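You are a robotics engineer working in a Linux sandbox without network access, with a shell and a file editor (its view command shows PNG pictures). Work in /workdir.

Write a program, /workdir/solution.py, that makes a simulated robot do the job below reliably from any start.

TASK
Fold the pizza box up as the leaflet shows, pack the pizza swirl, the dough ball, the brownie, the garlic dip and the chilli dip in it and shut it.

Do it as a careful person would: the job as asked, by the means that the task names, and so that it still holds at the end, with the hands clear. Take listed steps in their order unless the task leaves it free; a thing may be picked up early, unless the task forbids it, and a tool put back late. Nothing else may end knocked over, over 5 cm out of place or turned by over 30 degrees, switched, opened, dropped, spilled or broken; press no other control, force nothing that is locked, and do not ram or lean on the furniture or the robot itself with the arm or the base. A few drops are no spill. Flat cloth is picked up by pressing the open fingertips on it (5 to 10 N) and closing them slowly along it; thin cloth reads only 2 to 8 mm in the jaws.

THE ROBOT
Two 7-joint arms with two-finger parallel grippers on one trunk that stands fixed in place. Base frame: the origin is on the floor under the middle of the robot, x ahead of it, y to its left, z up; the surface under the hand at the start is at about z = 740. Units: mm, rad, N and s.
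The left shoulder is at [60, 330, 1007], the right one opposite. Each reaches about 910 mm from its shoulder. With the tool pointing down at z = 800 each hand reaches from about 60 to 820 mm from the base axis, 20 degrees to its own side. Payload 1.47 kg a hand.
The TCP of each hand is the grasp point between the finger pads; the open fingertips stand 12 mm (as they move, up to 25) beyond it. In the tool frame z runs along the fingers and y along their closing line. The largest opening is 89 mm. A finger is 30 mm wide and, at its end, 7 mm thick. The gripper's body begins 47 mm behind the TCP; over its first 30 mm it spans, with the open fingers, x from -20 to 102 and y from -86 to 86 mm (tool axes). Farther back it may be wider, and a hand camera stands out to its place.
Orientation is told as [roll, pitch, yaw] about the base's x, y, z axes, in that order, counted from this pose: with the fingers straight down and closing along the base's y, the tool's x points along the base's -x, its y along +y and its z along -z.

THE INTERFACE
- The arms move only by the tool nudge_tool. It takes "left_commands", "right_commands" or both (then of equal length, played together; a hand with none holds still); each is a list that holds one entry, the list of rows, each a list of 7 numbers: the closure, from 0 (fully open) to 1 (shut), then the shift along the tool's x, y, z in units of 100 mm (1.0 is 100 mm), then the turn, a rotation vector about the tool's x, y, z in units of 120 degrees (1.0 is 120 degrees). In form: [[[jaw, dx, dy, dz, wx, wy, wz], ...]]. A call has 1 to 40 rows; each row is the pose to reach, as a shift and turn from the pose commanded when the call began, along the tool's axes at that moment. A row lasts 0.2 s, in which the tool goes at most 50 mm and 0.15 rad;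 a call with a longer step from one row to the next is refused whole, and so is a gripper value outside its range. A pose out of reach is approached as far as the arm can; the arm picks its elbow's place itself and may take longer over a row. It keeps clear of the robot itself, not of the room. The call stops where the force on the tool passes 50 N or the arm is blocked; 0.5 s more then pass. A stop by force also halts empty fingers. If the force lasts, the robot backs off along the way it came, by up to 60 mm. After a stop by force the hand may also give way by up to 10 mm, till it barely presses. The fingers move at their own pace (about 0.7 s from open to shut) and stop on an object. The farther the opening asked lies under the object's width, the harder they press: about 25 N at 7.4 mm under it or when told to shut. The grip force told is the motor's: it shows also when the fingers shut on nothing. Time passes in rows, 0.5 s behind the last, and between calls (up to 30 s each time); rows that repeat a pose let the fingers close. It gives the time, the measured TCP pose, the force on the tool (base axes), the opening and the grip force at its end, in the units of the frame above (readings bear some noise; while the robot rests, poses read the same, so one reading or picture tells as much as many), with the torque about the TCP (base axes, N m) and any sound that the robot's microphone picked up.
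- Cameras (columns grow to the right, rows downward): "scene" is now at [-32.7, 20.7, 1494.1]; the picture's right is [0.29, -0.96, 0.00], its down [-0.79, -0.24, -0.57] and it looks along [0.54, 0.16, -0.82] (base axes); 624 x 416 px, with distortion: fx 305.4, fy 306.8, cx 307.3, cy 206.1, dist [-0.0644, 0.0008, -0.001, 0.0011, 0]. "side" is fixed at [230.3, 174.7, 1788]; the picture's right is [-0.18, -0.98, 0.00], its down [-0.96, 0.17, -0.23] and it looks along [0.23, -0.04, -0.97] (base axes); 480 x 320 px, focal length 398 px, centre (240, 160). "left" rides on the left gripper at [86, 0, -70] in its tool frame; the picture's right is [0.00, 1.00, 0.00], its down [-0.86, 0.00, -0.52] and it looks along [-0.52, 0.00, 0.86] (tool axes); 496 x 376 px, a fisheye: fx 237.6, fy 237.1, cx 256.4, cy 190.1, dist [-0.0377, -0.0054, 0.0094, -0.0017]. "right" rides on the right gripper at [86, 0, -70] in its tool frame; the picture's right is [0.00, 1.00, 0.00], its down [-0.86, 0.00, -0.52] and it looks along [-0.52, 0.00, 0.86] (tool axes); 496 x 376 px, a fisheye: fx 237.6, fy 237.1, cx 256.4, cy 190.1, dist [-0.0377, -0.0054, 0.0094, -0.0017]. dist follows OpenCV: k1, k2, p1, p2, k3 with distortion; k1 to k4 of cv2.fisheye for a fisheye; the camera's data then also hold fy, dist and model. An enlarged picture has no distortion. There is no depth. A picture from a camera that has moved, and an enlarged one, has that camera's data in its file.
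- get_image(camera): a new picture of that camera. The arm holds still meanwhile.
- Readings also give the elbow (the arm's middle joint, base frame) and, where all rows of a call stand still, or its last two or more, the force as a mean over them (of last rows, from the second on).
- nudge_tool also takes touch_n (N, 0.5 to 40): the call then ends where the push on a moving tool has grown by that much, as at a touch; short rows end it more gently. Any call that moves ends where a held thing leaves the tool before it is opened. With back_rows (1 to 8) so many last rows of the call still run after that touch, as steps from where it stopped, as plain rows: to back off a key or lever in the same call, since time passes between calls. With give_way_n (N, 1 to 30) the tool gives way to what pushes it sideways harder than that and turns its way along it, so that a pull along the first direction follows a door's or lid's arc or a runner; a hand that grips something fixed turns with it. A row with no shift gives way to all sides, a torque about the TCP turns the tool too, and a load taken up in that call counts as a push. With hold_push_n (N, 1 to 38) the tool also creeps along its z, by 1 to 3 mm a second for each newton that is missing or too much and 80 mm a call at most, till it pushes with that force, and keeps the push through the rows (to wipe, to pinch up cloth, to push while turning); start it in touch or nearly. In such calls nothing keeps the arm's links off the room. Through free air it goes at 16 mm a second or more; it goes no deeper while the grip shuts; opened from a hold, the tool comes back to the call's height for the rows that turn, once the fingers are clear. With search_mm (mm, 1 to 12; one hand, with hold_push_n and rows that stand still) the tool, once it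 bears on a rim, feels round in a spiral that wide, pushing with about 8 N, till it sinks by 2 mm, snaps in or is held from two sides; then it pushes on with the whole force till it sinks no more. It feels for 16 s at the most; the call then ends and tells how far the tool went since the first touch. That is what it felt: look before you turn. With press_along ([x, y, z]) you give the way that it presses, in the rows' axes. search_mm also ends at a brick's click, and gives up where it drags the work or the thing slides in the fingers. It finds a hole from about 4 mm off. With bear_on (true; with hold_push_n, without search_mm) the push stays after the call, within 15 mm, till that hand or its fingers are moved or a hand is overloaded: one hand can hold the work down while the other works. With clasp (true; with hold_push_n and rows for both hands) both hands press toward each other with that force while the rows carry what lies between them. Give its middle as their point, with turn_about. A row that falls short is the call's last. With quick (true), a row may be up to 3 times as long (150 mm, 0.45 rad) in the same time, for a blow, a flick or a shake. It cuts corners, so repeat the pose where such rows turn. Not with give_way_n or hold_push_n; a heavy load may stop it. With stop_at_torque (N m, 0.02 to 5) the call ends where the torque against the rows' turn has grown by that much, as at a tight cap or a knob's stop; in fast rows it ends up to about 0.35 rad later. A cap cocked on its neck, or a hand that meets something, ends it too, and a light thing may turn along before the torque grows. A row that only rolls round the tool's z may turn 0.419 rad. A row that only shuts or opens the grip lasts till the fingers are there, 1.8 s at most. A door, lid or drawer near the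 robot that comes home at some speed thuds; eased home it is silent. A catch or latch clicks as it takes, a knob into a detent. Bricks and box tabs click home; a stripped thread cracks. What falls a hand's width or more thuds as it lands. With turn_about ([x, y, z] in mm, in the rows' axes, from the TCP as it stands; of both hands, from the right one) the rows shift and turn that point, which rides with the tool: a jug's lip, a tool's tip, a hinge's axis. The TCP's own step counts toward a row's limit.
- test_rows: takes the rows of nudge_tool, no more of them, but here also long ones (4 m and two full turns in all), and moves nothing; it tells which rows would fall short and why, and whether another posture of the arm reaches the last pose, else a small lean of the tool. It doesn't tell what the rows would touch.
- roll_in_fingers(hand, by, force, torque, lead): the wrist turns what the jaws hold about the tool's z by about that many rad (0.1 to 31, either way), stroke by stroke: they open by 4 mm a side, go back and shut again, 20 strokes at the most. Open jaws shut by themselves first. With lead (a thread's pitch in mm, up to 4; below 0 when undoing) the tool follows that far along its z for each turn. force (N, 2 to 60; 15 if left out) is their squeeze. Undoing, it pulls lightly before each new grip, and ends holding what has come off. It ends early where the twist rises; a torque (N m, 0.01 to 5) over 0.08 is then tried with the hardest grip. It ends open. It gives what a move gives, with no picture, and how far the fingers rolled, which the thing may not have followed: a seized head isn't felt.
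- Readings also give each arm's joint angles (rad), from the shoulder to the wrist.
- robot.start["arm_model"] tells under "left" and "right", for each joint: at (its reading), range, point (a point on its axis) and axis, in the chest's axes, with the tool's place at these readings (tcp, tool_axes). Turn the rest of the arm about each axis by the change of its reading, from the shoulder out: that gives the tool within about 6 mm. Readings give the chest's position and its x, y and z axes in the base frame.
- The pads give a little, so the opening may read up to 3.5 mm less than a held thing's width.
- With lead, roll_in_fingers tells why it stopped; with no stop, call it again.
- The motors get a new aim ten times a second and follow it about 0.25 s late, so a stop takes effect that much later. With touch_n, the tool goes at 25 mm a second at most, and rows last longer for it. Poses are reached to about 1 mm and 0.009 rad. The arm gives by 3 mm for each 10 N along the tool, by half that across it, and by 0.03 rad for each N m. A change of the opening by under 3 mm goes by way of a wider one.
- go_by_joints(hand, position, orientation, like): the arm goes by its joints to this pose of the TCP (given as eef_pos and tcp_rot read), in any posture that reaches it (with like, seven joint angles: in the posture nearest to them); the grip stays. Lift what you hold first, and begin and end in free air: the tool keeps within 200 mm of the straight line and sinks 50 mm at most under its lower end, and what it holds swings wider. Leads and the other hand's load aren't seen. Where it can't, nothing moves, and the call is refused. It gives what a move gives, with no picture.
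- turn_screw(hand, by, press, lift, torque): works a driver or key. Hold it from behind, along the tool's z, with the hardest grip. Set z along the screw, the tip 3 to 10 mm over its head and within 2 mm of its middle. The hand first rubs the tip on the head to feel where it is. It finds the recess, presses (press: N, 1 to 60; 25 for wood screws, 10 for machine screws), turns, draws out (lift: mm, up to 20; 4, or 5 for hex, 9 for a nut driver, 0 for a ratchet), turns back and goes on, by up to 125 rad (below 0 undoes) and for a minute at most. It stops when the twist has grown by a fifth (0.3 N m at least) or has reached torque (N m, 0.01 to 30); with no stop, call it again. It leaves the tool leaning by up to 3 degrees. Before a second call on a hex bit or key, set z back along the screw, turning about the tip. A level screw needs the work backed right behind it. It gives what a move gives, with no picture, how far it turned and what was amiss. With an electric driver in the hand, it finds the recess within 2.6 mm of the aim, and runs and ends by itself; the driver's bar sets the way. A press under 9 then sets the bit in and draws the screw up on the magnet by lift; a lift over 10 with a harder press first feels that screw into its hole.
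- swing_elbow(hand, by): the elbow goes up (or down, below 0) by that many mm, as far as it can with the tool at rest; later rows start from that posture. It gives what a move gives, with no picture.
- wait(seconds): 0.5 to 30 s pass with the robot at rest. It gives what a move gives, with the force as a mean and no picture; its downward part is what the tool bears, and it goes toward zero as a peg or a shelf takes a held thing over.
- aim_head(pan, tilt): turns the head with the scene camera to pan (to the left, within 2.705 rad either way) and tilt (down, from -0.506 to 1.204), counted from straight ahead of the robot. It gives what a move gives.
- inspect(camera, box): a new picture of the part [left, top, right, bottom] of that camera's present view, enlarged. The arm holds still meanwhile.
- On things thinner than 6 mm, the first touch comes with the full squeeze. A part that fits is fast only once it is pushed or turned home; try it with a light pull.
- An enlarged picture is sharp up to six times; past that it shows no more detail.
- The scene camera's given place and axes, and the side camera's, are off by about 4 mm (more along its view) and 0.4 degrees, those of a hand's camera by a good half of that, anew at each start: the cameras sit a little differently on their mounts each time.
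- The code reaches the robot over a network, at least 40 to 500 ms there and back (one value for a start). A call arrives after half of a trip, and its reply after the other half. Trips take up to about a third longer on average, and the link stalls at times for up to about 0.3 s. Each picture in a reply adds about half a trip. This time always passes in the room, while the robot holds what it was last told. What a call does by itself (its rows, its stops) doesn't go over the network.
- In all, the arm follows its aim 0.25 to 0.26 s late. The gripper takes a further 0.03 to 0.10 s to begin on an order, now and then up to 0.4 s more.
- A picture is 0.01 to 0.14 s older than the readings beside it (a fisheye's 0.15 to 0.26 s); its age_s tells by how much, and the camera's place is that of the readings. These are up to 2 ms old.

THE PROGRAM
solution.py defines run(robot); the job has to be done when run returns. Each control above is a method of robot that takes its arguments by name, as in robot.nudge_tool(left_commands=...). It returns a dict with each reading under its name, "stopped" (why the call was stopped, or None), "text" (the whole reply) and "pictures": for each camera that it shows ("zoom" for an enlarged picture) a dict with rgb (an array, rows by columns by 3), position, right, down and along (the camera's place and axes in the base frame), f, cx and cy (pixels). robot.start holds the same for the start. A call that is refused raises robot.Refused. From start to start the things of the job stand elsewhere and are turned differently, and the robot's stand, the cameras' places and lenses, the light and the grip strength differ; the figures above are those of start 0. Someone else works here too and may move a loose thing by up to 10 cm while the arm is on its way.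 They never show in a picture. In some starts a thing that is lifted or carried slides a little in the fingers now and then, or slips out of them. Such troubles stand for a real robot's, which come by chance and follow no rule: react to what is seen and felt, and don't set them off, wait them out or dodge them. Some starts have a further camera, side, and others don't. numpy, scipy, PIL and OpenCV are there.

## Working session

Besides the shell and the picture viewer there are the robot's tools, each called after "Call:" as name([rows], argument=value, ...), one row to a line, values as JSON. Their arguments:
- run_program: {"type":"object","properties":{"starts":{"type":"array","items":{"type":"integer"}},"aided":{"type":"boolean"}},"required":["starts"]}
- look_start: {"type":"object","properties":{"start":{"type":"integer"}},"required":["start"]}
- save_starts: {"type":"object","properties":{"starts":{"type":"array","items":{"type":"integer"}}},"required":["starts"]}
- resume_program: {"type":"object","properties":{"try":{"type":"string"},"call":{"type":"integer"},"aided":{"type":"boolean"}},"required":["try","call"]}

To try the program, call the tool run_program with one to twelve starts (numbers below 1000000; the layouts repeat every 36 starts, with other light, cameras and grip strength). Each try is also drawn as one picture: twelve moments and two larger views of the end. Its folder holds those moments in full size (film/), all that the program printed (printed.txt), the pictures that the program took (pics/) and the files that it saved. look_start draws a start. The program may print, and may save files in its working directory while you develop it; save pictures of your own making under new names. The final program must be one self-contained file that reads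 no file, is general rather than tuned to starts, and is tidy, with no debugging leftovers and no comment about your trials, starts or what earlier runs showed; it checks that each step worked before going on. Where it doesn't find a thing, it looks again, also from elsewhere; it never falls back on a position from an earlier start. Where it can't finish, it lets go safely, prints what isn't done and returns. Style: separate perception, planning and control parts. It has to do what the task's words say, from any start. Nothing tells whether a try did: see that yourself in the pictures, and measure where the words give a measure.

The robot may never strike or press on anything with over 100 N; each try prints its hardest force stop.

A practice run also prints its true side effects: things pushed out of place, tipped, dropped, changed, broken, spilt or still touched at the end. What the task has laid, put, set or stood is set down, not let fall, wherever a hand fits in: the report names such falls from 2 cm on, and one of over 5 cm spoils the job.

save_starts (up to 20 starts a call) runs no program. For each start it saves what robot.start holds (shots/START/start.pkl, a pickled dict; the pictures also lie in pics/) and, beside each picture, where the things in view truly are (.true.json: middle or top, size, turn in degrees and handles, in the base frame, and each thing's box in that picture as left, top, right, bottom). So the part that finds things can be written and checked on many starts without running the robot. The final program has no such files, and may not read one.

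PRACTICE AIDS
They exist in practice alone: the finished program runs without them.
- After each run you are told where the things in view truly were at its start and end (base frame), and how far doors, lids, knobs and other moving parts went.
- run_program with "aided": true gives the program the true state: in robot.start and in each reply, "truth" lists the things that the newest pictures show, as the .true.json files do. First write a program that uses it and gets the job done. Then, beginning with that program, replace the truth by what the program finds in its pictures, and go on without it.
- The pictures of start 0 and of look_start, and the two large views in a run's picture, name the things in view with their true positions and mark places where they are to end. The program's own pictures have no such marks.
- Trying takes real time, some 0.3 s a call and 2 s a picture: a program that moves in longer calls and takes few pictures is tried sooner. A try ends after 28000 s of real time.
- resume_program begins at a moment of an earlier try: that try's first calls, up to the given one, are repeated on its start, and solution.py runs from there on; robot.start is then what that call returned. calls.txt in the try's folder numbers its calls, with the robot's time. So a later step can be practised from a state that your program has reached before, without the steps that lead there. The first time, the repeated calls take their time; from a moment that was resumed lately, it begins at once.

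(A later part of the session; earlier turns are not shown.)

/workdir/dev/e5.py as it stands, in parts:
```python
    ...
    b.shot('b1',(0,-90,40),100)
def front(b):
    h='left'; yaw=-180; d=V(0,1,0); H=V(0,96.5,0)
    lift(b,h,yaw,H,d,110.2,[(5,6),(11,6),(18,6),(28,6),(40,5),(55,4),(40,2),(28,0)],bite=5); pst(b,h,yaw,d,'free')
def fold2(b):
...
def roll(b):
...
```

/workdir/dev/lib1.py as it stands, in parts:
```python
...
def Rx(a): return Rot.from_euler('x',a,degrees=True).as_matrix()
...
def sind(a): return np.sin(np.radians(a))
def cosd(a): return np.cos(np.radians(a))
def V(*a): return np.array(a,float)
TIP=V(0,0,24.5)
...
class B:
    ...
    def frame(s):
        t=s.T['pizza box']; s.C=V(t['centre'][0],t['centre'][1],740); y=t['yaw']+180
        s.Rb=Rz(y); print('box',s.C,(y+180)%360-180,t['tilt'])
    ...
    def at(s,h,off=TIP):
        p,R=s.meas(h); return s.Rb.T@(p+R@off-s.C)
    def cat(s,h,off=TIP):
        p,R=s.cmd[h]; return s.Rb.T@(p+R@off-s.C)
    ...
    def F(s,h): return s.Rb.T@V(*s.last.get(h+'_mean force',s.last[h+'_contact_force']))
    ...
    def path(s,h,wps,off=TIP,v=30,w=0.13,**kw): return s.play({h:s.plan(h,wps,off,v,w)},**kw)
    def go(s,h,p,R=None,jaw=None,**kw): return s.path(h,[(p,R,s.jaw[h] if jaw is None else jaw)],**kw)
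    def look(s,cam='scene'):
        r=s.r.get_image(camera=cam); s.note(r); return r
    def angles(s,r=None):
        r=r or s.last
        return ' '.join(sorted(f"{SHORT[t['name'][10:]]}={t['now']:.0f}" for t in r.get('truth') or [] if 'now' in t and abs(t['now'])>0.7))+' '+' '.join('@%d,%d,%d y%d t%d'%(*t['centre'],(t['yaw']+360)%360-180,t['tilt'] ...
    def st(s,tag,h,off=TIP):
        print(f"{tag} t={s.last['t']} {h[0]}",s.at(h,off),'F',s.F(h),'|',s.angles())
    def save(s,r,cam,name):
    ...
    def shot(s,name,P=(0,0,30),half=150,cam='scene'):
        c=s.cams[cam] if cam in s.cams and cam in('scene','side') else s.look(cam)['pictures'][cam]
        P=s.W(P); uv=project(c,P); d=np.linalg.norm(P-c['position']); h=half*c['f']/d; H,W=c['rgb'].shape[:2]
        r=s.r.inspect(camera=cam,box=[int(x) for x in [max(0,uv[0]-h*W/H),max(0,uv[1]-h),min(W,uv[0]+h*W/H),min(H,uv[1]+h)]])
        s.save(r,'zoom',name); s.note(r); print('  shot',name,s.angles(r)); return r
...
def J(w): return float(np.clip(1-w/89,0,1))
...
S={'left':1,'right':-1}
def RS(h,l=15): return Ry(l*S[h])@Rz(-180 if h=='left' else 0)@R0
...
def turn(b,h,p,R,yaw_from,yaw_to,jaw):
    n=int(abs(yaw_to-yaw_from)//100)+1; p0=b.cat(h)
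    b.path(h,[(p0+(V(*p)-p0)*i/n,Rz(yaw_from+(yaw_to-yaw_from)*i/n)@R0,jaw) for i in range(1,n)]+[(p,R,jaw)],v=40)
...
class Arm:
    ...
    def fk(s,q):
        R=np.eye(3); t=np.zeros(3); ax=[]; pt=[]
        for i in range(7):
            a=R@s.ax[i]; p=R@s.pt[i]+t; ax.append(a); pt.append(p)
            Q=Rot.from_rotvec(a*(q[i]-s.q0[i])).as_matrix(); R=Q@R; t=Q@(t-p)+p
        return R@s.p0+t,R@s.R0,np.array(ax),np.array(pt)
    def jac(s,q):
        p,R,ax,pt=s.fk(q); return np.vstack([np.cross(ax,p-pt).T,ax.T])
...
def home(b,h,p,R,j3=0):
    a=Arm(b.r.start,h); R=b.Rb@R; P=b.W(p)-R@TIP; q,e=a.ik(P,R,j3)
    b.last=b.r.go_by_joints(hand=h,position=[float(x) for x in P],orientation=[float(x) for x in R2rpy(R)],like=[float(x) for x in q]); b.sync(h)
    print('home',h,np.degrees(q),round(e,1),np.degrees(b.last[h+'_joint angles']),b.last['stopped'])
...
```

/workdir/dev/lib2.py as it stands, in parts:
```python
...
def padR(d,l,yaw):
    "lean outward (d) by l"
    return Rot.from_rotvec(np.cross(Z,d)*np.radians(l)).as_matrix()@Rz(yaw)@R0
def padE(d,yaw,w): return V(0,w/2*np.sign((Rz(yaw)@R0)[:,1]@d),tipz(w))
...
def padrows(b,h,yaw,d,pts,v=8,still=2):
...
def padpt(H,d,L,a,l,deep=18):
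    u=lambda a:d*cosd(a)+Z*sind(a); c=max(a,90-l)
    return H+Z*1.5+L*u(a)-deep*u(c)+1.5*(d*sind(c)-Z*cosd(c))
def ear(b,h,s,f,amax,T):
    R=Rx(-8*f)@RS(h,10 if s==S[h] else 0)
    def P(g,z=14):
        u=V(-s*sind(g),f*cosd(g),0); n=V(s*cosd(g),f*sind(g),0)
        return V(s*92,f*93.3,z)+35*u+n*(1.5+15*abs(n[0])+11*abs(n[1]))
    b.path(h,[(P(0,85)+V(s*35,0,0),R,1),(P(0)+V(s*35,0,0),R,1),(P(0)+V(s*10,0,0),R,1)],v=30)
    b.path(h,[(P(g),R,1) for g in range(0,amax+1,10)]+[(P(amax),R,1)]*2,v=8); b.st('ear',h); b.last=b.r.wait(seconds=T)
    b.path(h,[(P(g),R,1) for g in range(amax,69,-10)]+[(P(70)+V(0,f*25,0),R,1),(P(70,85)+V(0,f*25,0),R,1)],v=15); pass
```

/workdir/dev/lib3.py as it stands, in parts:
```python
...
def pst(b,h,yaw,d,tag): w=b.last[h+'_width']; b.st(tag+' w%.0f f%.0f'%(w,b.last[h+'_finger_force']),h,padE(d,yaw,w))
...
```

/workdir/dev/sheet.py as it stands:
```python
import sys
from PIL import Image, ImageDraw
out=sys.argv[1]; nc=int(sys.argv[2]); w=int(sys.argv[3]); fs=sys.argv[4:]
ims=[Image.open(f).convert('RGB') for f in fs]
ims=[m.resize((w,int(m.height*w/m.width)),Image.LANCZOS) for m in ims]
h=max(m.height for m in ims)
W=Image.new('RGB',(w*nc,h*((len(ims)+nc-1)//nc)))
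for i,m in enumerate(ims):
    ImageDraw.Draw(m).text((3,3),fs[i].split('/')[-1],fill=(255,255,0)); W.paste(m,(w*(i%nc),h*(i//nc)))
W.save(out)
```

Call:
resume_program(try="027_start2", call=69, aided=true)

```text
start 2: the program ran to its end; ended at 275 s after 59 calls; force stops 0; side effects: pizza box right back ear is still touched; pizza box left back ear is still touched; picture: runs/028_start2/film.png
truly, at the start (base frame, mm): pizza box middle [477.0, 122.0, 741.0], turned -178.0 degrees; pizza swirl middle [456.0, 439.0, 761.0], turned 77.0 degrees; pizza box inside top [477.0, 121.0, 743.0], turned -178.0 degrees; dough ball middle [549.0, 418.0, 764.0], turned 117.0 degrees; brownie middle [642.0, 397.0, 760.0], turned 85.0 degrees; garlic dip middle [519.0, 504.0, 762.0], turned -103.0 degrees; chilli dip middle [613.0, 483.0, 762.0], turned -83.0 degrees; pizza box back wall middle [481.0, -1.0, 741.0], turned to -0.0 degrees (shut 90.0, open 0.0); pizza box right back ear middle [363.0, -4.0, 741.0], turned to 0.0 degrees (shut 90.0, open 0.0); pizza box lid middle [484.0, -119.0, 741.0], turned to 0.0 degrees (shut 90.0, open 0.0); pizza box left back ear middle [599.0, 3.0, 741.0], turned to 0.0 degrees (shut 90.0, open 0.0); pizza box right side middle [359.0, 119.0, 741.0], turned to 0.0 degrees (shut 90.0, open 0.0); pizza box right lid wing middle [377.0, -126.0, 741.0], turned to 0.0 degrees (shut 90.0, open 0.0); pizza box left side middle [595.0, 126.0, 741.0], turned to 0.0 degrees (shut 90.0, open 0.0); pizza box left lid wing middle [592.0, -119.0, 741.0], turned to 0.0 degrees (shut 90.0, open 0.0); white serving board middle [558.0, 457.0, 745.0], turned -103.0 degrees
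truly, at the end (base frame, mm): pizza box middle [494.0, 132.0, 741.0], turned -178.0 degrees; pizza swirl middle [456.0, 439.0, 761.0], turned 77.0 degrees; pizza box inside top [494.0, 130.0, 743.0], turned -178.0 degrees; dough ball middle [549.0, 418.0, 764.0], turned 117.0 degrees; brownie middle [642.0, 397.0, 760.0], turned 85.0 degrees; garlic dip middle [519.0, 504.0, 762.0], turned -103.0 degrees; chilli dip middle [613.0, 483.0, 762.0], turned -83.0 degrees; pizza box back wall middle [497.0, 9.0, 741.0], turned to 0.0 degrees (shut 90.0, open 0.0); pizza box left back ear middle [567.0, 36.0, 775.0], turned to 81.5 degrees (shut 90.0, open 0.0); pizza box right back ear middle [423.0, 35.0, 777.0], turned to 86.0 degrees (shut 90.0, open 0.0); pizza box right front ear middle [418.0, 225.0, 777.0], turned to 86.5 degrees (shut 90.0, open 0.0); pizza box left front ear middle [561.0, 228.0, 775.0], turned to 87.9 degrees (shut 90.0, open 0.0); pizza box front wall middle [491.0, 255.0, 742.0], turned to 0.9 degrees (shut 90.0, open 0.0); pizza box wall top middle [490.0, 285.0, 742.0], turned to -0.8 degrees (shut 90.0, open 0.0); pizza box left side middle [592.0, 134.0, 767.0], turned to 75.3 degrees (shut 90.0, open 0.0); pizza box right side middle [393.0, 129.0, 766.0], turned to 69.5 degrees (shut 90.0, open 0.0)
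truly, parts that move: pizza box back wall turns from 90 (shut) to 0 (open) degrees: -0 at the start, -0 to 0.1 on the way, 0 at the end; pizza box right back ear turns from 90 (shut) to 0 (open) degrees: 0 at the start, 0 to 149.6 on the way, 86 at the end; pizza box lid turns from 90 (shut) to 0 (open) degrees: 0 at the start, -0.1 to 0 on the way, -0.1 at the end; pizza box left back ear turns from 90 (shut) to 0 (open) degrees: 0 at the start, 0 to 147.2 on the way, 81.5 at the end; pizza box right side turns from 90 (shut) to 0 (open) degrees: 0 at the start, 0 to 127.7 on the way, 69.5 at the end; pizza box right lid wing turns from 90 (shut) to 0 (open) degrees: 0 at the start, 0 to 0 on the way, 0 at the end; pizza box left side turns from 90 (shut) to 0 (open) degrees: 0 at the start, 0 to 131.6 on the way, 75.3 at the end; pizza box left lid wing turns from 90 (shut) to 0 (open) degrees: 0 at the start, 0 to 0 on the way, 0 at the end
e=86 Rfe=87 Rs=70 f1=1 f2=-1 @494,132,741 y2 t0
175 w40 f0 t=236.3 l [-0.6 63.  58.4] F [0.2 0.5 0.1] | Lbe=82 Lfe=88 Ls=76 Rbe=86 Rfe=87 Rs=70 f1=1 f2=-1 @494,132,741 y2 t0
190 w40 f0 t=237.7 l [-0.9 63.2 49.6] F [ 0.1 -0.1  0. ] | Lbe=82 Lfe=88 Ls=76 Rbe=86 Rfe=87 Rs=70 f1=1 f2=-1 @494,132,741 y2 t0
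  shot s2 Lbe=82 Lfe=88 Ls=76 Rbe=86 Rfe=87 Rs=70 f1=1 f2=-1 @494,132,741 y2 t0
held w40 f0 t=244.4 l [-0.8 63.2 49.6] F [-0.  -0.1  0.1] | Lbe=82 Lfe=88 Ls=76 Rbe=86 Rfe=87 Rs=70 f1=1 f2=-1 @494,132,741 y2 t0
rest w88 f0 t=250.2 l [ -0.7 188.   29.4] F [ 0.1  0.4 -0.6] | Lbe=82 Lfe=88 Ls=76 Rbe=86 Rfe=87 f1=1 f2=-1 @494,132,741 y2 t0
60 w88 f0 t=253.4 l [ -0.4 116.1  34.1] F [ 0.1 -0.2  0.2] | Lbe=82 Lfe=88 Ls=76 Rbe=86 Rfe=87 f1=1 f2=-1 @494,132,741 y2 t0
90 w88 f0 t=254.9 l [-0.4 97.3 41.6] F [ 0.1  0.1 -0.1] | Lbe=82 Lfe=88 Ls=76 Rbe=86 Rfe=87 f1=1 f2=-1 @494,132,741 y2 t0
  shot s3 Lbe=82 Lfe=88 Ls=76 Rbe=86 Rfe=87 f1=1 f2=-1 @494,132,741 y2 t0
nut w55 f0 t=257.5 l [-0.4 96.8 41.1] F [ 0.   0.1 -0. ] | Lbe=82 Lfe=88 Ls=76 Rbe=86 Rfe=87 f1=1 f2=-1 @494,132,741 y2 t0
nut w48 f0 t=259.6 l [-1.2 96.6 41.1] F [0.  0.  0.1] | Lbe=82 Lfe=88 Rbe=86 Rfe=87 Rs=70 f1=1 f2=-1 @494,132,741 y2 t0
nut w44 f0 t=261.9 l [-1.4 96.3 39.8] F [-0.   0.   0.1] | Lbe=82 Lfe=88 Rbe=86 Rfe=87 Rs=70 f1=1 f2=-1 @494,132,741 y2 t0
  shot s4_44 Lbe=82 Lfe=88 Rbe=86 Rfe=87 Rs=70 f1=1 f2=-1 @494,132,741 y2 t0
nut w37 f0 t=263.4 l [-0.6 96.3 35.4] F [ 0.1 -0.1 -0.2] | Lbe=82 Lfe=88 Rbe=86 Rfe=87 Rs=70 f1=1 f2=-1 @494,132,741 y2 t0
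nut w30 f0 t=264.8 l [-0.8 97.3 30. ] F [-0.  -0.  -0.1] | Lbe=82 Lfe=88 Rbe=86 Rfe=87 Rs=70 f1=1 f2=-1 @494,132,741 y2 t0
nut w22 f0 t=266.3 l [-1.2 96.4 22.2] F [-0.2  0.1  0.1] | Lbe=82 Lfe=88 Rbe=86 Rfe=87 Rs=70 f1=1 f2=-1 @494,132,741 y2 t0
  shot s4_22 Lbe=82 Lfe=88 Rbe=86 Rfe=87 Rs=70 f1=1 f2=-1 @494,132,741 y2 t0
nut w14 f0 t=267.9 l [-1.2 96.9 21.4] F [0.1 0.2 0.1] | Lbe=82 Lfe=88 Rbe=86 Rfe=87 Rs=70 f1=1 f2=-1 @494,132,741 y2 t0
nut w8 f0 t=269.3 l [-1.3 96.4 21.2] F [ 0.2  0.4 -0.1] | Lbe=82 Lfe=88 Rbe=86 Rfe=87 Rs=70 f1=1 f2=-1 @494,132,741 y2 t0
nut w0 f21 t=271.0 l [-1.4 92.3 21.9] F [-0.1 -0.5 -0. ] | Lbe=82 Lfe=88 Rbe=86 Rfe=86 Rs=70 f1=1 f2=-1 @494,132,741 y2 t0
  shot s4_0 Lbe=82 Lfe=88 Rbe=86 Rfe=86 Rs=70 f1=1 f2=-1 @494,132,741 y2 t0
end w30 f0 t=275.3 l [ -0.8 107.4  89.8] F [0.1 0.2 0.7] | Lbe=82 Lfe=88 Ls=75 Rbe=86 Rfe=86 Rs=70 f1=1 f2=-1 @494,132,741 y2 t0
  shot s5 Lbe=82 Lfe=88 Ls=75 Rbe=86 Rfe=86 Rs=70 f1=1 f2=-1 @494,132,741 y2 t0
```

```bash
cd /workdir; d=$(ls -d runs/* | tail -1); echo $d; sed 's/@.*//' $d/printed.txt | cut -c1-150 | head -42; python3 dev/sheet.py v.png 3 480 $d/{b0,b1,s1,s2,s3}.png $(ls $d/s4_*.png | tail -1)
```

```text
runs/028_start2
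box [493. 132. 740.] 2.0 0
edge t=184.4 l [  1.  206.3   0.8] F [-1.3  7.4  4.5] | Lbe=85 Lfe=88 Rbe=87 Rfe=87 Rs=73 
a5 t=185.7 l [  1.1 205.7  10.9] F [1.8 7.9 0. ] | Lbe=85 Lfe=88 Rbe=87 Rfe=87 Rs=73 f1=2 f2=3 f3=3 
a11 t=187.3 l [  0.8 204.3  20.3] F [0.9 5.8 0.5] | Lbe=85 Lfe=88 Rbe=87 Rfe=87 Rs=72 f1=6 f2=5 f3=4 
a18 t=188.8 l [  0.9 200.4  33.3] F [0.7 4.9 0.5] | Lbe=85 Lfe=88 Rbe=87 Rfe=87 Rs=72 f1=10 f2=8 f3=7 
a28 t=190.6 l [  0.8 191.8  50.4] F [0.6 5.6 1. ] | Lbe=85 Lfe=88 Rbe=87 Rfe=87 Rs=72 f1=15 f2=13 f3=12 
a40 t=192.5 l [  0.6 176.3  67.9] F [0.  0.1 0. ] | Lbe=85 Lfe=88 Rbe=87 Rfe=87 Rs=72 f2=-1 
a55 t=194.7 l [  0.5 156.6  84.8] F [-0.2 -0.1 -0.1] | Lbe=85 Lfe=88 Rbe=87 Rfe=87 Rs=72 f2=-1 
a40 t=196.8 l [  0.4 175.4  66. ] F [ 0.1 -0.1  0.4] | Lbe=85 Lfe=88 Rbe=87 Rfe=87 Rs=72 f2=-1 
a28 t=198.8 l [  0.2 187.2  49.5] F [ 0.   0.1 -0.1] | Lbe=85 Lfe=88 Rbe=87 Rfe=87 Rs=72 f2=-1 
free w40 f0 t=199.6 l [  0.1 213.2  53.9] F [-0.3  0.7 -0.1] | Lbe=85 Ls=74 Rbe=87 Rfe=87 Rs=72 f2=-1 
  !! off by right 19.2 []
  shot b0 Lbe=85 Lfe=88 Ls=74 Rbe=87 Rfe=87 f1=1 f2=-1 
touch t=206.9 r [  0.9 -95.3  59.1] F [0.  0.3 0.6] | Lbe=85 Lfe=88 Ls=74 Rbe=87 Rfe=87 f1=1 f2=-1 
brace w80 t=208.5 r [  1.3 -94.5  55.3] F [-0.2 -0.2  1.4] | Lbe=86 Lfe=88 Ls=79 Rbe=88 Rfe=87 f1=1 f2=-1 
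brace w68 t=210.4 r [  1.9 -94.9  50. ] F [-0.1 -0.1  2.7] | Lbe=85 Lfe=88 Ls=86 Rbe=88 Rfe=87 f1=1 f2=-1 
brace w54 t=212.5 r [  0.6 -95.1  42.5] F [-0.2 -0.   1.7] | Lbe=85 Lfe=88 Ls=91 Rbe=88 Rfe=87 f1=1 f2=-1 
press w55 t=214.3 r [  1.3 -95.9  40.6] F [ 0.1 -0.3  3. ] | Lbe=84 Lfe=88 Ls=92 Rbe=87 Rfe=87 f1=1 f2=-1 
press w59 t=216.0 r [  1.4 -94.9  38.9] F [-0.1 -0.5  3.9] | Lbe=84 Lfe=88 Ls=87 Rbe=88 Rfe=87 f1=1 f2=-1 
press w54 t=217.7 r [  0.8 -95.6  34. ] F [-0.1 -0.3  4.1] | Lbe=84 Lfe=88 Ls=92 Rbe=88 Rfe=87 f1=1 f2=-1 
press w54 t=219.3 r [  2.3 -95.7  32. ] F [ 0.3 -0.2  4.9] | Lbe=83 Lfe=88 Ls=92 Rbe=87 Rfe=87 f1=1 f2=-1 
press w56 t=221.0 r [  0.7 -95.8  27.9] F [-0.2 -0.1  2.5] | Lbe=82 Lfe=88 Ls=77 Rbe=86 Rfe=87 f1=1 f2=-1 
  shot b1 Lbe=82 Lfe=88 Ls=77 Rbe=86 Rfe=87 f1=1 f2=-1 
box [494. 131. 740.] 2.0 0
90 w40 f0 t=228.2 l [ 0.2 97.7 91.5] F [0.5 0.1 0. ] | Lbe=82 Lfe=88 Ls=76 Rbe=86 Rfe=87 Rs=70 f1=1 f2=-1 
  shot s1 Lbe=82 Lfe=88 Ls=76 Rbe=86 Rfe=87 Rs=70 f1=1 f2=-1 
100 w40 f0 t=229.6 l [-0.3 92.1 88.6] F [ 0.3  0.2 -0.4] | Lbe=82 Lfe=88 Ls=76 Rbe=86 Rfe=87 Rs=70 f1=1 f2=-1 
115 w40 f0 t=230.9 l [-0.9 83.2 84.3] F [ 0.  -0.2  0.2] | Lbe=82 Lfe=88 Ls=76 Rbe=86 Rfe=87 Rs=70 f1=1 f2=-1 
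130 w40 f0 t=232.3 l [-1.  76.3 80.7] F [ 0.   0.2 -0.2] | Lbe=82 Lfe=88 Ls=76 Rbe=86 Rfe=87 Rs=70 f1=1 f2=-1 
145 w40 f0 t=233.6 l [-0.5 70.  74.6] F [ 0.1  0.1 -0.1] | Lbe=82 Lfe=88 Ls=76 Rbe=86 Rfe=87 Rs=70 f1=1 f2=-1 
160 w40 f0 t=235.0 l [-0.5 65.4 66.7] F [ 0.3  0.1 -0.2] | Lbe=82 Lfe=88 Ls=76 Rbe=86 Rfe=87 Rs=70 f1=1 f2=-1 
175 w40 f0 t=236.3 l [-0.6 63.  58.4] F [0.2 0.5 0.1] | Lbe=82 Lfe=88 Ls=76 Rbe=86 Rfe=87 Rs=70 f1=1 f2=-1 
190 w40 f0 t=237.7 l [-0.9 63.2 49.6] F [ 0.1 -0.1  0. ] | Lbe=82 Lfe=88 Ls=76 Rbe=86 Rfe=87 Rs=70 f1=1 f2=-1 
  shot s2 Lbe=82 Lfe=88 Ls=76 Rbe=86 Rfe=87 Rs=70 f1=1 f2=-1 
held w40 f0 t=244.4 l [-0.8 63.2 49.6] F [-0.  -0.1  0.1] | Lbe=82 Lfe=88 Ls=76 Rbe=86 Rfe=87 Rs=70 f1=1 f2=-1 
rest w88 f0 t=250.2 l [ -0.7 188.   29.4] F [ 0.1  0.4 -0.6] | Lbe=82 Lfe=88 Ls=76 Rbe=86 Rfe=87 f1=1 f2=-1 
60 w88 f0 t=253.4 l [ -0.4 116.1  34.1] F [ 0.1 -0.2  0.2] | Lbe=82 Lfe=88 Ls=76 Rbe=86 Rfe=87 f1=1 f2=-1 
90 w88 f0 t=254.9 l [-0.4 97.3 41.6] F [ 0.1  0.1 -0.1] | Lbe=82 Lfe=88 Ls=76 Rbe=86 Rfe=87 f1=1 f2=-1 
  shot s3 Lbe=82 Lfe=88 Ls=76 Rbe=86 Rfe=87 f1=1 f2=-1 
nut w55 f0 t=257.5 l [-0.4 96.8 41.1] F [ 0.   0.1 -0. ] | Lbe=82 Lfe=88 Ls=76 Rbe=86 Rfe=87 f1=1 f2=-1 
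nut w48 f0 t=259.6 l [-1.2 96.6 41.1] F [0.  0.  0.1] | Lbe=82 Lfe=88 Rbe=86 Rfe=87 Rs=70 f1=1 f2=-1 
nut w44 f0 t=261.9 l [-1.4 96.3 39.8] F [-0.   0.   0.1] | Lbe=82 Lfe=88 Rbe=86 Rfe=87 Rs=70 f1=1 f2=-1 
```

View /workdir/v.png

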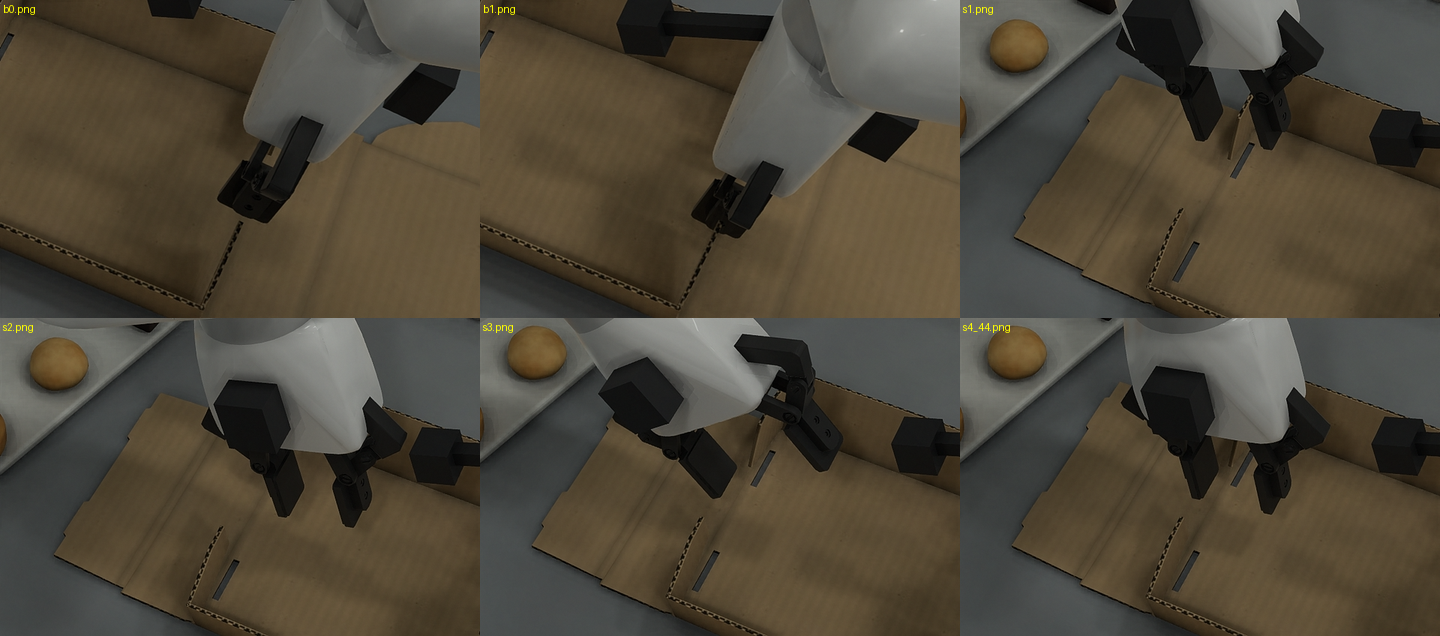

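```bash
cd /workdir; grep -hE "(Ls|Rs)=1[2-9][0-9]" runs/01[5-9]*/printed.txt runs/02[0-3]*/printed.txt | sed 's/@.*//' | cut -c1-140 | head -40
```

```text
wall t=65.1 l [68.7  1.1 31.3] F [6.2 1.1 2.6] | Lbe=-2 Lfe=-2 Ls=135 Rs=32 
wall t=115.3 r [-65.8  -0.5  30.9] F [-4.6 -1.1  1.6] | Lbe=-1 Lfe=-1 Ls=81 Rs=134 
```

```bash
cd /workdir; sed -n 14,22p runs/027_start2/calls.txt
cat > dev/e6.py <<'E'
def run(robot):
    b=B(robot); b.look('side'); b.frame()
    h='left'; yaw=-90; d=V(1,0,0); H=d*91.5
    rows=lambda pts,**kw:padrows(b,h,yaw,d,pts,**kw)
    def st(t): b.look('side') if 0 else 0; pst(b,h,yaw,d,t)
    rows([(H+d*62+Z*8,40,20),(H+d*47+Z*8,40,20)])
    rows([(padpt(H,d,53,a,20,15),40,20) for a in range(30,131,10)]); st('130')
    for a in (140,150,160,170,180):
        rows([(padpt(H,d,53,a,20,15),40,20)]); st(str(a))
        if np.linalg.norm(b.F(h))>18: break
    back=lambda:rows([(padpt(H,d,53,x,20,15),40,20) for x in range(a,69,-10)],v=15)
    b.last=b.r.wait(seconds=8); st('held'); back(); st('rest')
    b.last=b.r.wait(seconds=10); st('rest10')
    rows([(padpt(H,d,53,x,20,15),40,20) for x in range(80,a+1,10)],v=15); st('again'); b.last=b.r.wait(seconds=30); st('held'); back(); st('rest')
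    b.last=b.r.wait(seconds=30); st('rest30')
E
cat dev/lib1.py dev/lib2.py dev/lib3.py dev/e6.py > solution.py
```

```text
14 22.9 s nudge_tool
15 24.5 s nudge_tool
16 26.0 s nudge_tool
17 27.8 s nudge_tool
18 28.6 s nudge_tool
19 30.7 s nudge_tool
20 34.9 s nudge_tool
21 43.4 s wait
22 47.0 s nudge_tool
```

Call:
resume_program(try="027_start2", call=18, aided=true)

```text
start 2: the program ran to its end; ended at 132 s after 15 calls; force stops 0; side effects: pizza box is still touched; picture: runs/029_start2/film.png
truly, at the start (base frame, mm): pizza box middle [477.0, 122.0, 741.0], turned -178.0 degrees; pizza swirl middle [456.0, 439.0, 761.0], turned 77.0 degrees; pizza box inside top [477.0, 121.0, 743.0], turned -178.0 degrees; dough ball middle [549.0, 418.0, 764.0], turned 117.0 degrees; brownie middle [642.0, 397.0, 760.0], turned 85.0 degrees; garlic dip middle [519.0, 504.0, 762.0], turned -103.0 degrees; chilli dip middle [613.0, 483.0, 762.0], turned -83.0 degrees; pizza box back wall middle [481.0, -1.0, 741.0], turned to -0.0 degrees (shut 90.0, open 0.0); pizza box right back ear middle [363.0, -4.0, 741.0], turned to 0.0 degrees (shut 90.0, open 0.0); pizza box lid middle [484.0, -119.0, 741.0], turned to 0.0 degrees (shut 90.0, open 0.0); pizza box left back ear middle [599.0, 3.0, 741.0], turned to 0.0 degrees (shut 90.0, open 0.0); pizza box right side middle [359.0, 119.0, 741.0], turned to 0.0 degrees (shut 90.0, open 0.0); pizza box right lid wing middle [377.0, -126.0, 741.0], turned to 0.0 degrees (shut 90.0, open 0.0); pizza box left side middle [595.0, 126.0, 741.0], turned to 0.0 degrees (shut 90.0, open 0.0); pizza box left lid wing middle [592.0, -119.0, 741.0], turned to 0.0 degrees (shut 90.0, open 0.0); white serving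 board middle [558.0, 457.0, 745.0], turned -103.0 degrees
truly, at the end (base frame, mm): pizza box middle [482.0, 127.0, 741.0], turned -178.0 degrees; pizza swirl middle [456.0, 439.0, 761.0], turned 77.0 degrees; pizza box inside top [482.0, 126.0, 743.0], turned -178.0 degrees; dough ball middle [549.0, 418.0, 764.0], turned 117.0 degrees; brownie middle [642.0, 397.0, 760.0], turned 85.0 degrees; garlic dip middle [519.0, 504.0, 762.0], turned -103.0 degrees; chilli dip middle [613.0, 483.0, 762.0], turned -83.0 degrees; pizza box left side middle [571.0, 130.0, 768.0], turned to 95.1 degrees (shut 90.0, open 0.0); pizza box right side middle [364.0, 124.0, 742.0], turned to 0.1 degrees (shut 90.0, open 0.0); pizza box left front ear middle [587.0, 246.0, 770.0], turned to -41.0 degrees (shut 90.0, open 0.0); pizza box left back ear middle [593.0, 15.0, 770.0], turned to -40.9 degrees (shut 90.0, open 0.0); pizza box front wall middle [478.0, 251.0, 741.0], turned to 0.0 degrees (shut 90.0, open 0.0); pizza box back wall middle [485.0, 4.0, 741.0], turned to 0.1 degrees (shut 90.0, open 0.0); pizza box right front ear middle [361.0, 247.0, 742.0], turned to -0.0 degrees (shut 90.0, open 0.0); pizza box right back ear middle [367.0, 2.0, 742.0], turned to 0.1 degrees (shut 90.0, open 0.0); pizza box wall top middle [478.0, 281.0, 742.0], turned to -0.0 degrees (shut 90.0, open 0.0)
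truly, parts that move: pizza box back wall turns from 90 (shut) to 0 (open) degrees: -0 at the start, -0 to 0.1 on the way, 0.1 at the end; pizza box right back ear turns from 90 (shut) to 0 (open) degrees: 0 at the start, 0 to 0.1 on the way, 0.1 at the end; pizza box lid turns from 90 (shut) to 0 (open) degrees: 0 at the start, 0 to 0 on the way, 0 at the end; pizza box left back ear turns from 90 (shut) to 0 (open) degrees: 0 at the start, -72.1 to 0.1 on the way, -40.9 at the end; pizza box right side turns from 90 (shut) to 0 (open) degrees: 0 at the start, 0 to 0.1 on the way, 0.1 at the end; pizza box right lid wing turns from 90 (shut) to 0 (open) degrees: 0 at the start, 0 to 0 on the way, 0 at the end; pizza box left side turns from 90 (shut) to 0 (open) degrees: 0 at the start, 0 to 158.9 on the way, 95.1 at the end; pizza box left lid wing turns from 90 (shut) to 0 (open) degrees: 0 at the start, 0 to 0 on the way, 0 at the end
box [481. 127. 740.] 2.0 0
130 w40 f1 t=35.8 l [71.6  1.1 35.3] F [2.4 0.8 4.5] | Ls=122 @481,127,741 y2 t0
140 w40 f1 t=36.9 l [66.3  0.8 29.8] F [1.9 0.  4. ] | Ls=133 @481,127,741 y2 t0
150 w41 f2 t=38.1 l [65.6  1.  27.1] F [4.6 0.8 7.2] | Lbe=-5 Lfe=-5 Ls=137 @481,127,741 y2 t0
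160 w42 f3 t=39.2 l [65.3  1.2 23.3] F [7.2 0.9 8.9] | Lbe=-14 Lfe=-14 Ls=142 @481,127,741 y2 t0
170 w43 f5 t=40.4 l [66.7  1.2 19.1] F [10.6  1.1 10.5] | Lbe=-23 Lfe=-23 Ls=145 @481,127,741 y2 t0
180 w44 f6 t=42.1 l [68.   0.8 13.9] F [13.7  0.7 10.9] | Lbe=-34 Lfe=-34 Ls=149 @481,127,741 y2 t0
held w42 f4 t=50.6 l [63.1  1.1 10.6] F [9.1 1.  9.2] | Lbe=-70 Lfe=-70 Ls=158 @481,127,741 y2 t0
rest w41 f0 t=54.0 l [107.2   0.3  35.8] F [-0.1 -0.   0.1] | Lbe=-38 Lfe=-38 Ls=94 @481,127,741 y2 t0
rest10 w41 f0 t=64.5 l [107.2   0.3  35.8] F [ 0.  0. -0.] | Lbe=-38 Lfe=-38 Ls=94 @482,127,741 y2 t0
again w42 f4 t=67.7 l [64.   0.8 10.8] F [ 9.5  1.9 10.1] | Lbe=-71 Lfe=-71 Ls=159 @482,127,741 y2 t0
held w42 f4 t=98.2 l [63.7  0.7 10.6] F [ 9.1  2.  10. ] | Lbe=-72 Lfe=-72 Ls=159 @481,127,741 y2 t0
rest w40 f0 t=101.6 l [106.3   0.4  35.2] F [-0.  -0.1 -0.2] | Lbe=-41 Lfe=-41 Ls=95 @481,127,741 y2 t0
rest30 w40 f0 t=132.1 l [106.2   0.5  35.2] F [ 0. -0. -0.] | Lbe=-41 Lfe=-41 Ls=95 @482,127,741 y2 t0
```

```bash
cd /workdir; cat > dev/fitk.py <<'E'
import sys; sys.path.insert(0,'dev')
from lib1 import *
import glob
from scipy.optimize import nnls
A=[];y=[];info=[]
for f in sorted(glob.glob('runs/*/log.pkl')):
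    am,ch,L=pickle.load(open(f,'rb'))
    if am is None: am=pickle.load(open('shots/%s/start.pkl'%f.split('start')[1].split('/')[0],'rb'))['arm_model']
    for h,(pc,Rc),(pm,Rm),q,fm,fc,tq in L:
        F=V(*(fm or fc)); 
        if np.linalg.norm(F)<4: continue
        a=Arm({'arm_model':am,'chest position':ch},h); Jm=a.jac(V(*q)); Jm[:3]/=1000
        tau=Jm.T@np.r_[F,tq]; A.append(Jm[:3]*tau*1000); y.append(pm-pc); info.append((f,h,F))
A=np.array(A);y=np.array(y); print(len(y))
c,_=nnls(A.reshape(-1,7),y.ravel()); np.set_printoptions(precision=4); print(c); np.set_printoptions(precision=1)
for a,b,i in list(zip(A,y,info))[::max(1,len(y)//14)]: print(i[1],i[2],b,a@c)
print((y-A@c).std(0))
E
python3 dev/fitk.py
```

```text
14
[ 0.003   0.0011  0.0001  0.002   0.      0.     25.3171]
left [-1.6  7.4  4.5] [0.8 4.5 1.6] [1.1 4.3 1.1]
left [1.5 7.9 0. ] [0.7 4.4 0.6] [1.1 4.6 0.7]
left [0.7 5.8 0.5] [0.5 3.8 0.3] [0.8 3.4 0.6]
left [0.5 5.  0.5] [0.6 3.3 0.2] [0.6 2.9 0.4]
left [0.4 5.6 1. ] [0.5 2.6 0.2] [0.8 3.2 0.6]
right [-0.1 -0.3  4.1] [0.8 0.7 1.3] [1.3 1.2 2.4]
right [ 0.3 -0.2  4.9] [2.2 0.7 2.3] [1.9 1.3 3.1]
left [2.4 0.8 4.5] [2.9 1.1 3.7] [3.  0.6 3. ]
left [1.9 0.1 4. ] [2.6 0.9 2.8] [ 2.4 -0.2  2.7]
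left [4.5 0.9 7.2] [5.2 1.1 5.2] [5.1 0.5 5.1]
left [7.2 1.1 8.9] [7.6 1.3 7.3] [7.3 0.9 7. ]
left [10.5  1.5 10.5] [10.   1.5  9.4] [9.6 1.4 9. ]
left [13.7  1.2 10.9] [11.7  1.2 10.7] [11.7  1.7 10.4]
left [ 9.4  2.2 10.1] [8.6 1.  7.6] [9.1 1.6 8.3]
[0.3 0.5 0.5]
```

```bash
cd /workdir; cat > dev/lib3.py <<'E'
GIVE=V(.0025,.0011,.002,.002,.004,.004,.01)
def pst(b,h,yaw,d,tag): w=b.last[h+'_width']; b.st(tag+' w%.0f'%w,h,padE(d,yaw,w))
def comp(b,h,off):
    a=Arm(START,h); p,R,ax,pt=a.fk(V(*b.last[h+'_joint angles'])); Jv=b.Rb.T@np.cross(ax,p+R@off-pt).T
    return Jv@np.diag(GIVE)@Jv.T/1000
def press(b,h,F,off=TIP,n=2):
    for i in range(n):
        c=b.cat(h,off)+comp(b,h,off)@(b.F(h)-V(*F)); b.path(h,[(c,None)]*3,off,v=4)
def hold(b,h,x,y,R,F):
    b.go(h,(x,y,12),R,1,v=40)
    b.go(h,(x,y,-3),touch_n=3,v=2); press(b,h,V(0,0,F[2]*.5),n=1); press(b,h,F); b.st('hold',h)
def letgo(b,h,z=90):
    p=b.at(h); b.path(h,[(p+V(0,0,3),None),(V(p[0],p[1],z),None)],v=25)
def lift(b,h,yaw,H,d,L,steps,w=40,top=85,M=250,verbose=1):
    H=V(*H); d=V(*d); R=padR(d,8,yaw); E=padE(d,yaw,w)
    b.path(h,[(H+d*(L+12)+Z*top,R,J(w)),(H+d*(L+10)+Z*8,R,J(w))],E,v=30)
    b.path(h,[(H+d*(L+8)+Z*.3,R)]*3,E,v=4)
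    b.go(h,H+d*(L-10)+Z*.3,off=E,touch_n=4,v=2); b.st('touch',h,E)
    press(b,h,d*steps[0][1]+Z*2,E,1); b.st('edge',h,E); H=H+Z*1.5
    u=lambda a:d*cosd(a)+Z*sind(a); t=lambda a:-d*sind(a)+Z*cosd(a); top=0
    for a,P in steps:
        m=b.at(h,E)-H; c=b.cat(h,E)-H; f=b.F(h); r=np.hypot(m@d,m[2]); a0=np.degrees(np.arctan2(m[2],m@d)); C=comp(b,h,E)
        T=min(M*a/(18*L/53),M)/L if a>top else M/L*max(0,1-(top-a)/33); top=max(a,top)
        side=m-d*(m@d)-Z*m[2]; e0=c-m; e1=e0+C@(f-(P*u(a)-T*t(a)))
        n=int(np.ceil(np.radians(abs(a-a0))*r/5))
        b.path(h,[(H+side+u(a0+(a-a0)*s)*r+e0+(e1-e0)*s,R) for s in list(np.arange(1,n+1)/n)+[1,1]],E,v=8)
        if verbose or a==max(steps)[0]: b.st(f'a{a}',h,E)
    b.go(h,H+u(a)*L+d*20+Z*3,off=E)
LIFT=[(8,11),(16,11),(26,11),(38,10),(52,8),(62,7),(48,4),(34,1)]
def overfold(b,h,yaw,H,d,L,amax,deep=12,lean=20,n=6,w=40,a0=30):
    rows=lambda pts,**kw:padrows(b,h,yaw,d,pts,**kw); P=lambda a:padpt(H,d,L,a,lean,deep)
    rows([(H+d*(L+9)+Z*8,w,lean),(H+d*(L-6)+Z*8,w,lean)])
    rows([(P(a),w,lean) for a in list(range(a0,amax,10))+[amax]])
    E=padE(d,yaw,w)
    for i in range(n):
        e=P(amax)-b.at(h,padE(d,yaw,b.last[h+'_width'])); e*=min(1,6/np.linalg.norm(e))
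        if np.linalg.norm(b.F(h))>18: e*=0
        b.path(h,[(b.cat(h,E)+.8*e,None)]*6,E); pst(b,h,yaw,d,'over')
    rows([(P(a),w,lean) for a in range(amax,69,-10)]+[(H+d*35+Z*45,w,lean),(H+d*35+Z*90,w,15)],v=15); pst(b,h,yaw,d,'rest')
def wall(b,h):
    d=V(S[h],0,0); lift(b,h,-90,d*91.5,d,52.9,LIFT); overfold(b,h,-90,d*91.5,d,53,154)
def sides(b):
    home(b,'right',(-60,-30,170),RS('right'))
    home(b,'left',(150,60,200),padR(V(1,0,0),8,-90))
    b.shot('s0',(0,0,0),150,'side')
    hold(b,'right',-25,0,RS('right'),(-4,0,27)); b.frame()
    wall(b,'left')
    letgo(b,'right'); turn(b,'right',(-150,0,90),padR(V(-1,0,0),8,-90),0,-90,J(40))
    turn(b,'left',(25,0,90),RS('left'),-90,-180,1); hold(b,'left',25,0,RS('left'),(4,0,27)); b.frame()
    wall(b,'right')
    turn(b,'right',(-150,-110,90),RS('right'),-90,0,1)
    ear(b,'right',-1,-1,155,6)
    letgo(b,'left'); b.go('left',(140,0,85))
    b.go('right',(-10,-30,85),Rx(10)@RS('right')); hold(b,'right',-10,-30,Rx(10)@RS('right'),(0,-3,27)); b.frame()
    ear(b,'left',1,-1,155,5); ear(b,'left',1,1,155,5); ear(b,'left',-1,1,155,5)
    b.shot('s1',(0,0,20),150); b.shot('s0',(0,110,0),90,'side')
E
sed -i 's/V(s\*35,0,0)/V(s*42,0,0)/g' dev/lib2.py
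python3 - <<'E'
s=open('/workdir/dev/e5.py').read()
s=s[s.index('def front(b)'):]
s=s.replace("[(5,6),(11,6),(18,6),(28,6),(40,5),(55,4),(40,2),(28,0)],bite=5","[(5,6),(10,6),(15,6),(20,6),(24,6),(28,6),(32,6),(36,6),(42,5),(50,5),(58,5),(44,3),(30,1)]")
s=s[:s.index('def run(')]+"""def run(robot):
    global START; START=robot.start
    b=B(robot); b.frame(); sides(b); b.frame(); front(b); b.frame(); fold2(b); roll(b)
"""
open('/workdir/dev/e5.py','w').write(s)
s=open('/workdir/dev/lib1.py').read()
s=s.replace("""+' '+' '.join('@%d,%d,%d y%d t%d'""","""+' '+' '.join('@%d,%d,%d y%d t%d'""").replace("""print(f"{tag} t={s.last['t']} {h[0]}",s.at(h,off),'F',s.F(h),'|',s.angles())""","""A=s.angles().split(); print(f"{tag} t={s.last['t']:.0f} {h[0]}",*s.at(h,off).round(1),'F',*s.F(h).round(1),'|',*[a for a in A if a not in getattr(s,'pa',[])]); s.pa=A""")
open('/workdir/dev/lib1.py','w').write(s)
E
cat dev/lib1.py dev/lib2.py dev/lib3.py dev/e5.py > solution.py; python3 -c "import ast;ast.parse(open('/workdir/solution.py').read())"
```

```text
(no output)
```

Call:
run_program(starts=[2], aided=true)

```text
start 2: the program ran to its end; ended at 271 s after 136 calls; force stops 0; side effects: pizza box is still touched; picture: runs/030_start2/film.png
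truly, at the start (base frame, mm): pizza box middle [477.0, 122.0, 741.0], turned -178.0 degrees; pizza swirl middle [456.0, 439.0, 761.0], turned 77.0 degrees; pizza box inside top [477.0, 121.0, 743.0], turned -178.0 degrees; dough ball middle [549.0, 418.0, 764.0], turned 117.0 degrees; brownie middle [642.0, 397.0, 760.0], turned 85.0 degrees; garlic dip middle [519.0, 504.0, 762.0], turned -103.0 degrees; chilli dip middle [613.0, 483.0, 762.0], turned -83.0 degrees; pizza box back wall middle [481.0, -1.0, 741.0], turned to -0.0 degrees (shut 90.0, open 0.0); pizza box right back ear middle [363.0, -4.0, 741.0], turned to 0.0 degrees (shut 90.0, open 0.0); pizza box lid middle [484.0, -119.0, 741.0], turned to 0.0 degrees (shut 90.0, open 0.0); pizza box left back ear middle [599.0, 3.0, 741.0], turned to 0.0 degrees (shut 90.0, open 0.0); pizza box right side middle [359.0, 119.0, 741.0], turned to 0.0 degrees (shut 90.0, open 0.0); pizza box right lid wing middle [377.0, -126.0, 741.0], turned to 0.0 degrees (shut 90.0, open 0.0); pizza box left side middle [595.0, 126.0, 741.0], turned to 0.0 degrees (shut 90.0, open 0.0); pizza box left lid wing middle [592.0, -119.0, 741.0], turned to 0.0 degrees (shut 90.0, open 0.0); white serving board middle [558.0, 457.0, 745.0], turned -103.0 degrees
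truly, at the end (base frame, mm): pizza box middle [462.0, 117.0, 741.0], turned -178.0 degrees; pizza swirl middle [456.0, 439.0, 761.0], turned 77.0 degrees; pizza box inside top [462.0, 115.0, 743.0], turned -178.0 degrees; dough ball middle [549.0, 418.0, 764.0], turned 117.0 degrees; brownie middle [642.0, 397.0, 760.0], turned 85.0 degrees; garlic dip middle [519.0, 504.0, 762.0], turned -103.0 degrees; chilli dip middle [613.0, 483.0, 762.0], turned -83.0 degrees; pizza box back wall middle [466.0, -6.0, 741.0], turned to 0.0 degrees (shut 90.0, open 0.0); pizza box right side middle [344.0, 112.0, 742.0], turned to 0.1 degrees (shut 90.0, open 0.0); pizza box front wall middle [457.0, 240.0, 742.0], turned to 0.0 degrees (shut 90.0, open 0.0); pizza box wall top middle [456.0, 270.0, 742.0], turned to -0.0 degrees (shut 90.0, open 0.0); pizza box right back ear middle [349.0, -10.0, 742.0], turned to 0.0 degrees (shut 90.0, open 0.0); pizza box inner wall middle [455.0, 299.0, 742.0], turned to -0.0 degrees (shut 90.0, open 0.0); pizza box left side middle [580.0, 121.0, 742.0], turned to 0.1 degrees (shut 90.0, open 0.0); pizza box left front ear middle [575.0, 244.0, 742.0], turned to 0.0 degrees (shut 90.0, open 0.0); pizza box left back ear middle [584.0, -1.0, 742.0], turned to 0.1 degrees (shut 90.0, open 0.0)
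truly, parts that move: pizza box back wall turns from 90 (shut) to 0 (open) degrees: -0 at the start, -0 to 0.1 on the way, 0 at the end; pizza box right back ear turns from 90 (shut) to 0 (open) degrees: 0 at the start, 0 to 0.1 on the way, 0 at the end; pizza box lid turns from 90 (shut) to 0 (open) degrees: 0 at the start, 0 to 0 on the way, -0 at the end; pizza box left back ear turns from 90 (shut) to 0 (open) degrees: 0 at the start, 0 to 0.1 on the way, 0.1 at the end; pizza box right side turns from 90 (shut) to 0 (open) degrees: 0 at the start, 0 to 0.1 on the way, 0.1 at the end; pizza box right lid wing turns from 90 (shut) to 0 (open) degrees: 0 at the start, 0 to 0 on the way, 0 at the end; pizza box left side turns from 90 (shut) to 0 (open) degrees: 0 at the start, 0 to 0.7 on the way, 0.1 at the end; pizza box left lid wing turns from 90 (shut) to 0 (open) degrees: 0 at the start, 0 to 0 on the way, 0 at the end
2 20.2 F 0.1 0.0 0.1 |
rest w40 t=107 r -126.7 0.1 90.0 F 0.1 -0.2 0.2 |
ear t=117 r -59.4 -70.5 13.6 F -0.7 0.6 -0.8 |
  !! off by left 18.2 []
hold t=140 r -12.9 -32.7 6.5 F 2.7 0.8 20.6 | @462,117,741
box [462. 117. 740.] 2.0 0
ear t=147 l 59.6 -70.5 14.4 F 0.1 1.6 0.1 |
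ear t=165 l 60.4 69.3 13.8 F 0.0 0.6 -0.2 |
ear t=182 l -58.6 70.7 13.6 F -0.4 -0.8 -1.4 |
  shot s1  @462,117,741 y2 t0
  shot s0  @462,117,741 y2 t0
box [462. 117. 740.] 2.0 0
touch t=196 l 0.8 214.2 0.9 F -0.5 0.0 1.6 | @461,116,741
edge t=198 l 0.9 210.1 0.9 F -0.6 2.4 5.0 |
a5 t=199 l 1.9 205.6 11.3 F -0.1 0.1 0.1 |
a10 t=201 l 1.0 199.7 20.1 F 0.1 0.2 0.1 | @462,117,741
a15 t=202 l -0.3 193.5 28.5 F -0.3 -0.3 0.2 |
a20 t=203 l -0.8 185.7 35.6 F -0.3 0.1 -0.0 |
a24 t=205 l -2.6 179.9 39.6 F -0.2 -0.1 -0.2 |
a28 t=206 l -3.0 172.7 44.1 F -0.2 -0.0 -0.0 |
a32 t=207 l -5.2 166.4 46.5 F -0.1 0.1 0.3 |
a36 t=208 l -6.5 159.3 51.1 F 0.1 0.2 -0.0 |
a42 t=210 l -7.6 151.9 54.4 F 0.6 0.1 0.0 |
a50 t=211 l -8.3 142.5 59.8 F 0.1 -0.1 -0.3 |
a58 t=212 l -10.4 133.1 63.4 F 0.4 0.1 -0.3 |
a44 t=214 l -11.1 145.6 50.7 F 0.1 -0.0 -0.2 |
a30 t=216 l -10.9 156.3 36.6 F 0.2 -0.0 0.6 |
free w40 t=218 l -0.2 211.6 58.7 F 0.1 0.6 0.0 |
box [462. 117. 740.] 2.0 0
90 w40 t=225 l 0.8 96.4 90.1 F -0.0 -0.2 -0.1 |
  shot s1  @462,117,741 y2 t0
100 w40 t=226 l 1.0 91.1 87.7 F -0.2 0.0 0.1 |
115 w40 t=228 l 0.2 83.4 84.1 F 0.1 0.2 -0.4 |
130 w40 t=229 l 0.9 75.8 80.2 F 0.0 0.2 0.1 |
145 w40 t=230 l 0.8 69.2 73.4 F -0.1 0.1 -0.4 |
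160 w40 t=232 l 0.3 65.2 66.6 F -0.3 -0.2 0.2 |
175 w40 t=233 l 0.1 63.1 58.3 F 0.1 -0.0 0.2 |
190 w40 t=234 l 0.3 62.3 49.4 F 0.2 -0.1 -0.3 |
  shot s2  @462,117,741 y2 t0
held w40 t=241 l 0.4 62.4 49.5 F 0.0 -0.1 -0.0 |
rest w89 t=247 l -0.1 188.5 28.4 F 0.5 0.1 -0.5 |
60 w89 t=250 l 1.2 116.4 34.2 F -0.1 -0.0 -0.1 |
90 w89 t=252 l 0.7 96.7 41.7 F -0.1 -0.2 -0.2 |
  shot s3  @462,117,741 y2 t0
nut w55 t=254 l 0.3 96.2 41.4 F -0.4 -0.3 -0.5 |
nut w49 t=256 l 0.8 96.5 40.9 F 0.3 0.2 0.1 |
nut w44 t=257 l 0.8 95.5 38.7 F 0.2 -0.1 0.2 |
  shot s4_44  @462,117,741 y2 t0
nut w38 t=259 l 1.2 96.6 34.5 F -0.0 0.2 -0.4 |
nut w30 t=260 l 0.7 96.3 28.9 F 0.2 0.2 -0.1 |
nut w22 t=262 l 0.0 95.9 20.4 F -0.1 0.1 0.1 |
  shot s4_22  @462,117,741 y2 t0
nut w15 t=263 l 1.0 95.6 21.7 F -0.2 0.1 0.0 |
nut w7 t=264 l 0.5 95.6 20.7 F 0.1 -0.0 0.1 |
nut w0 t=266 l 0.7 91.4 21.4 F -0.0 0.1 0.1 |
  shot s4_0  @462,117,741 y2 t0
end w30 t=271 l 0.7 106.4 89.3 F -0.1 -0.1 0.4 |
  shot s5  @462,117,741 y2 t0
```

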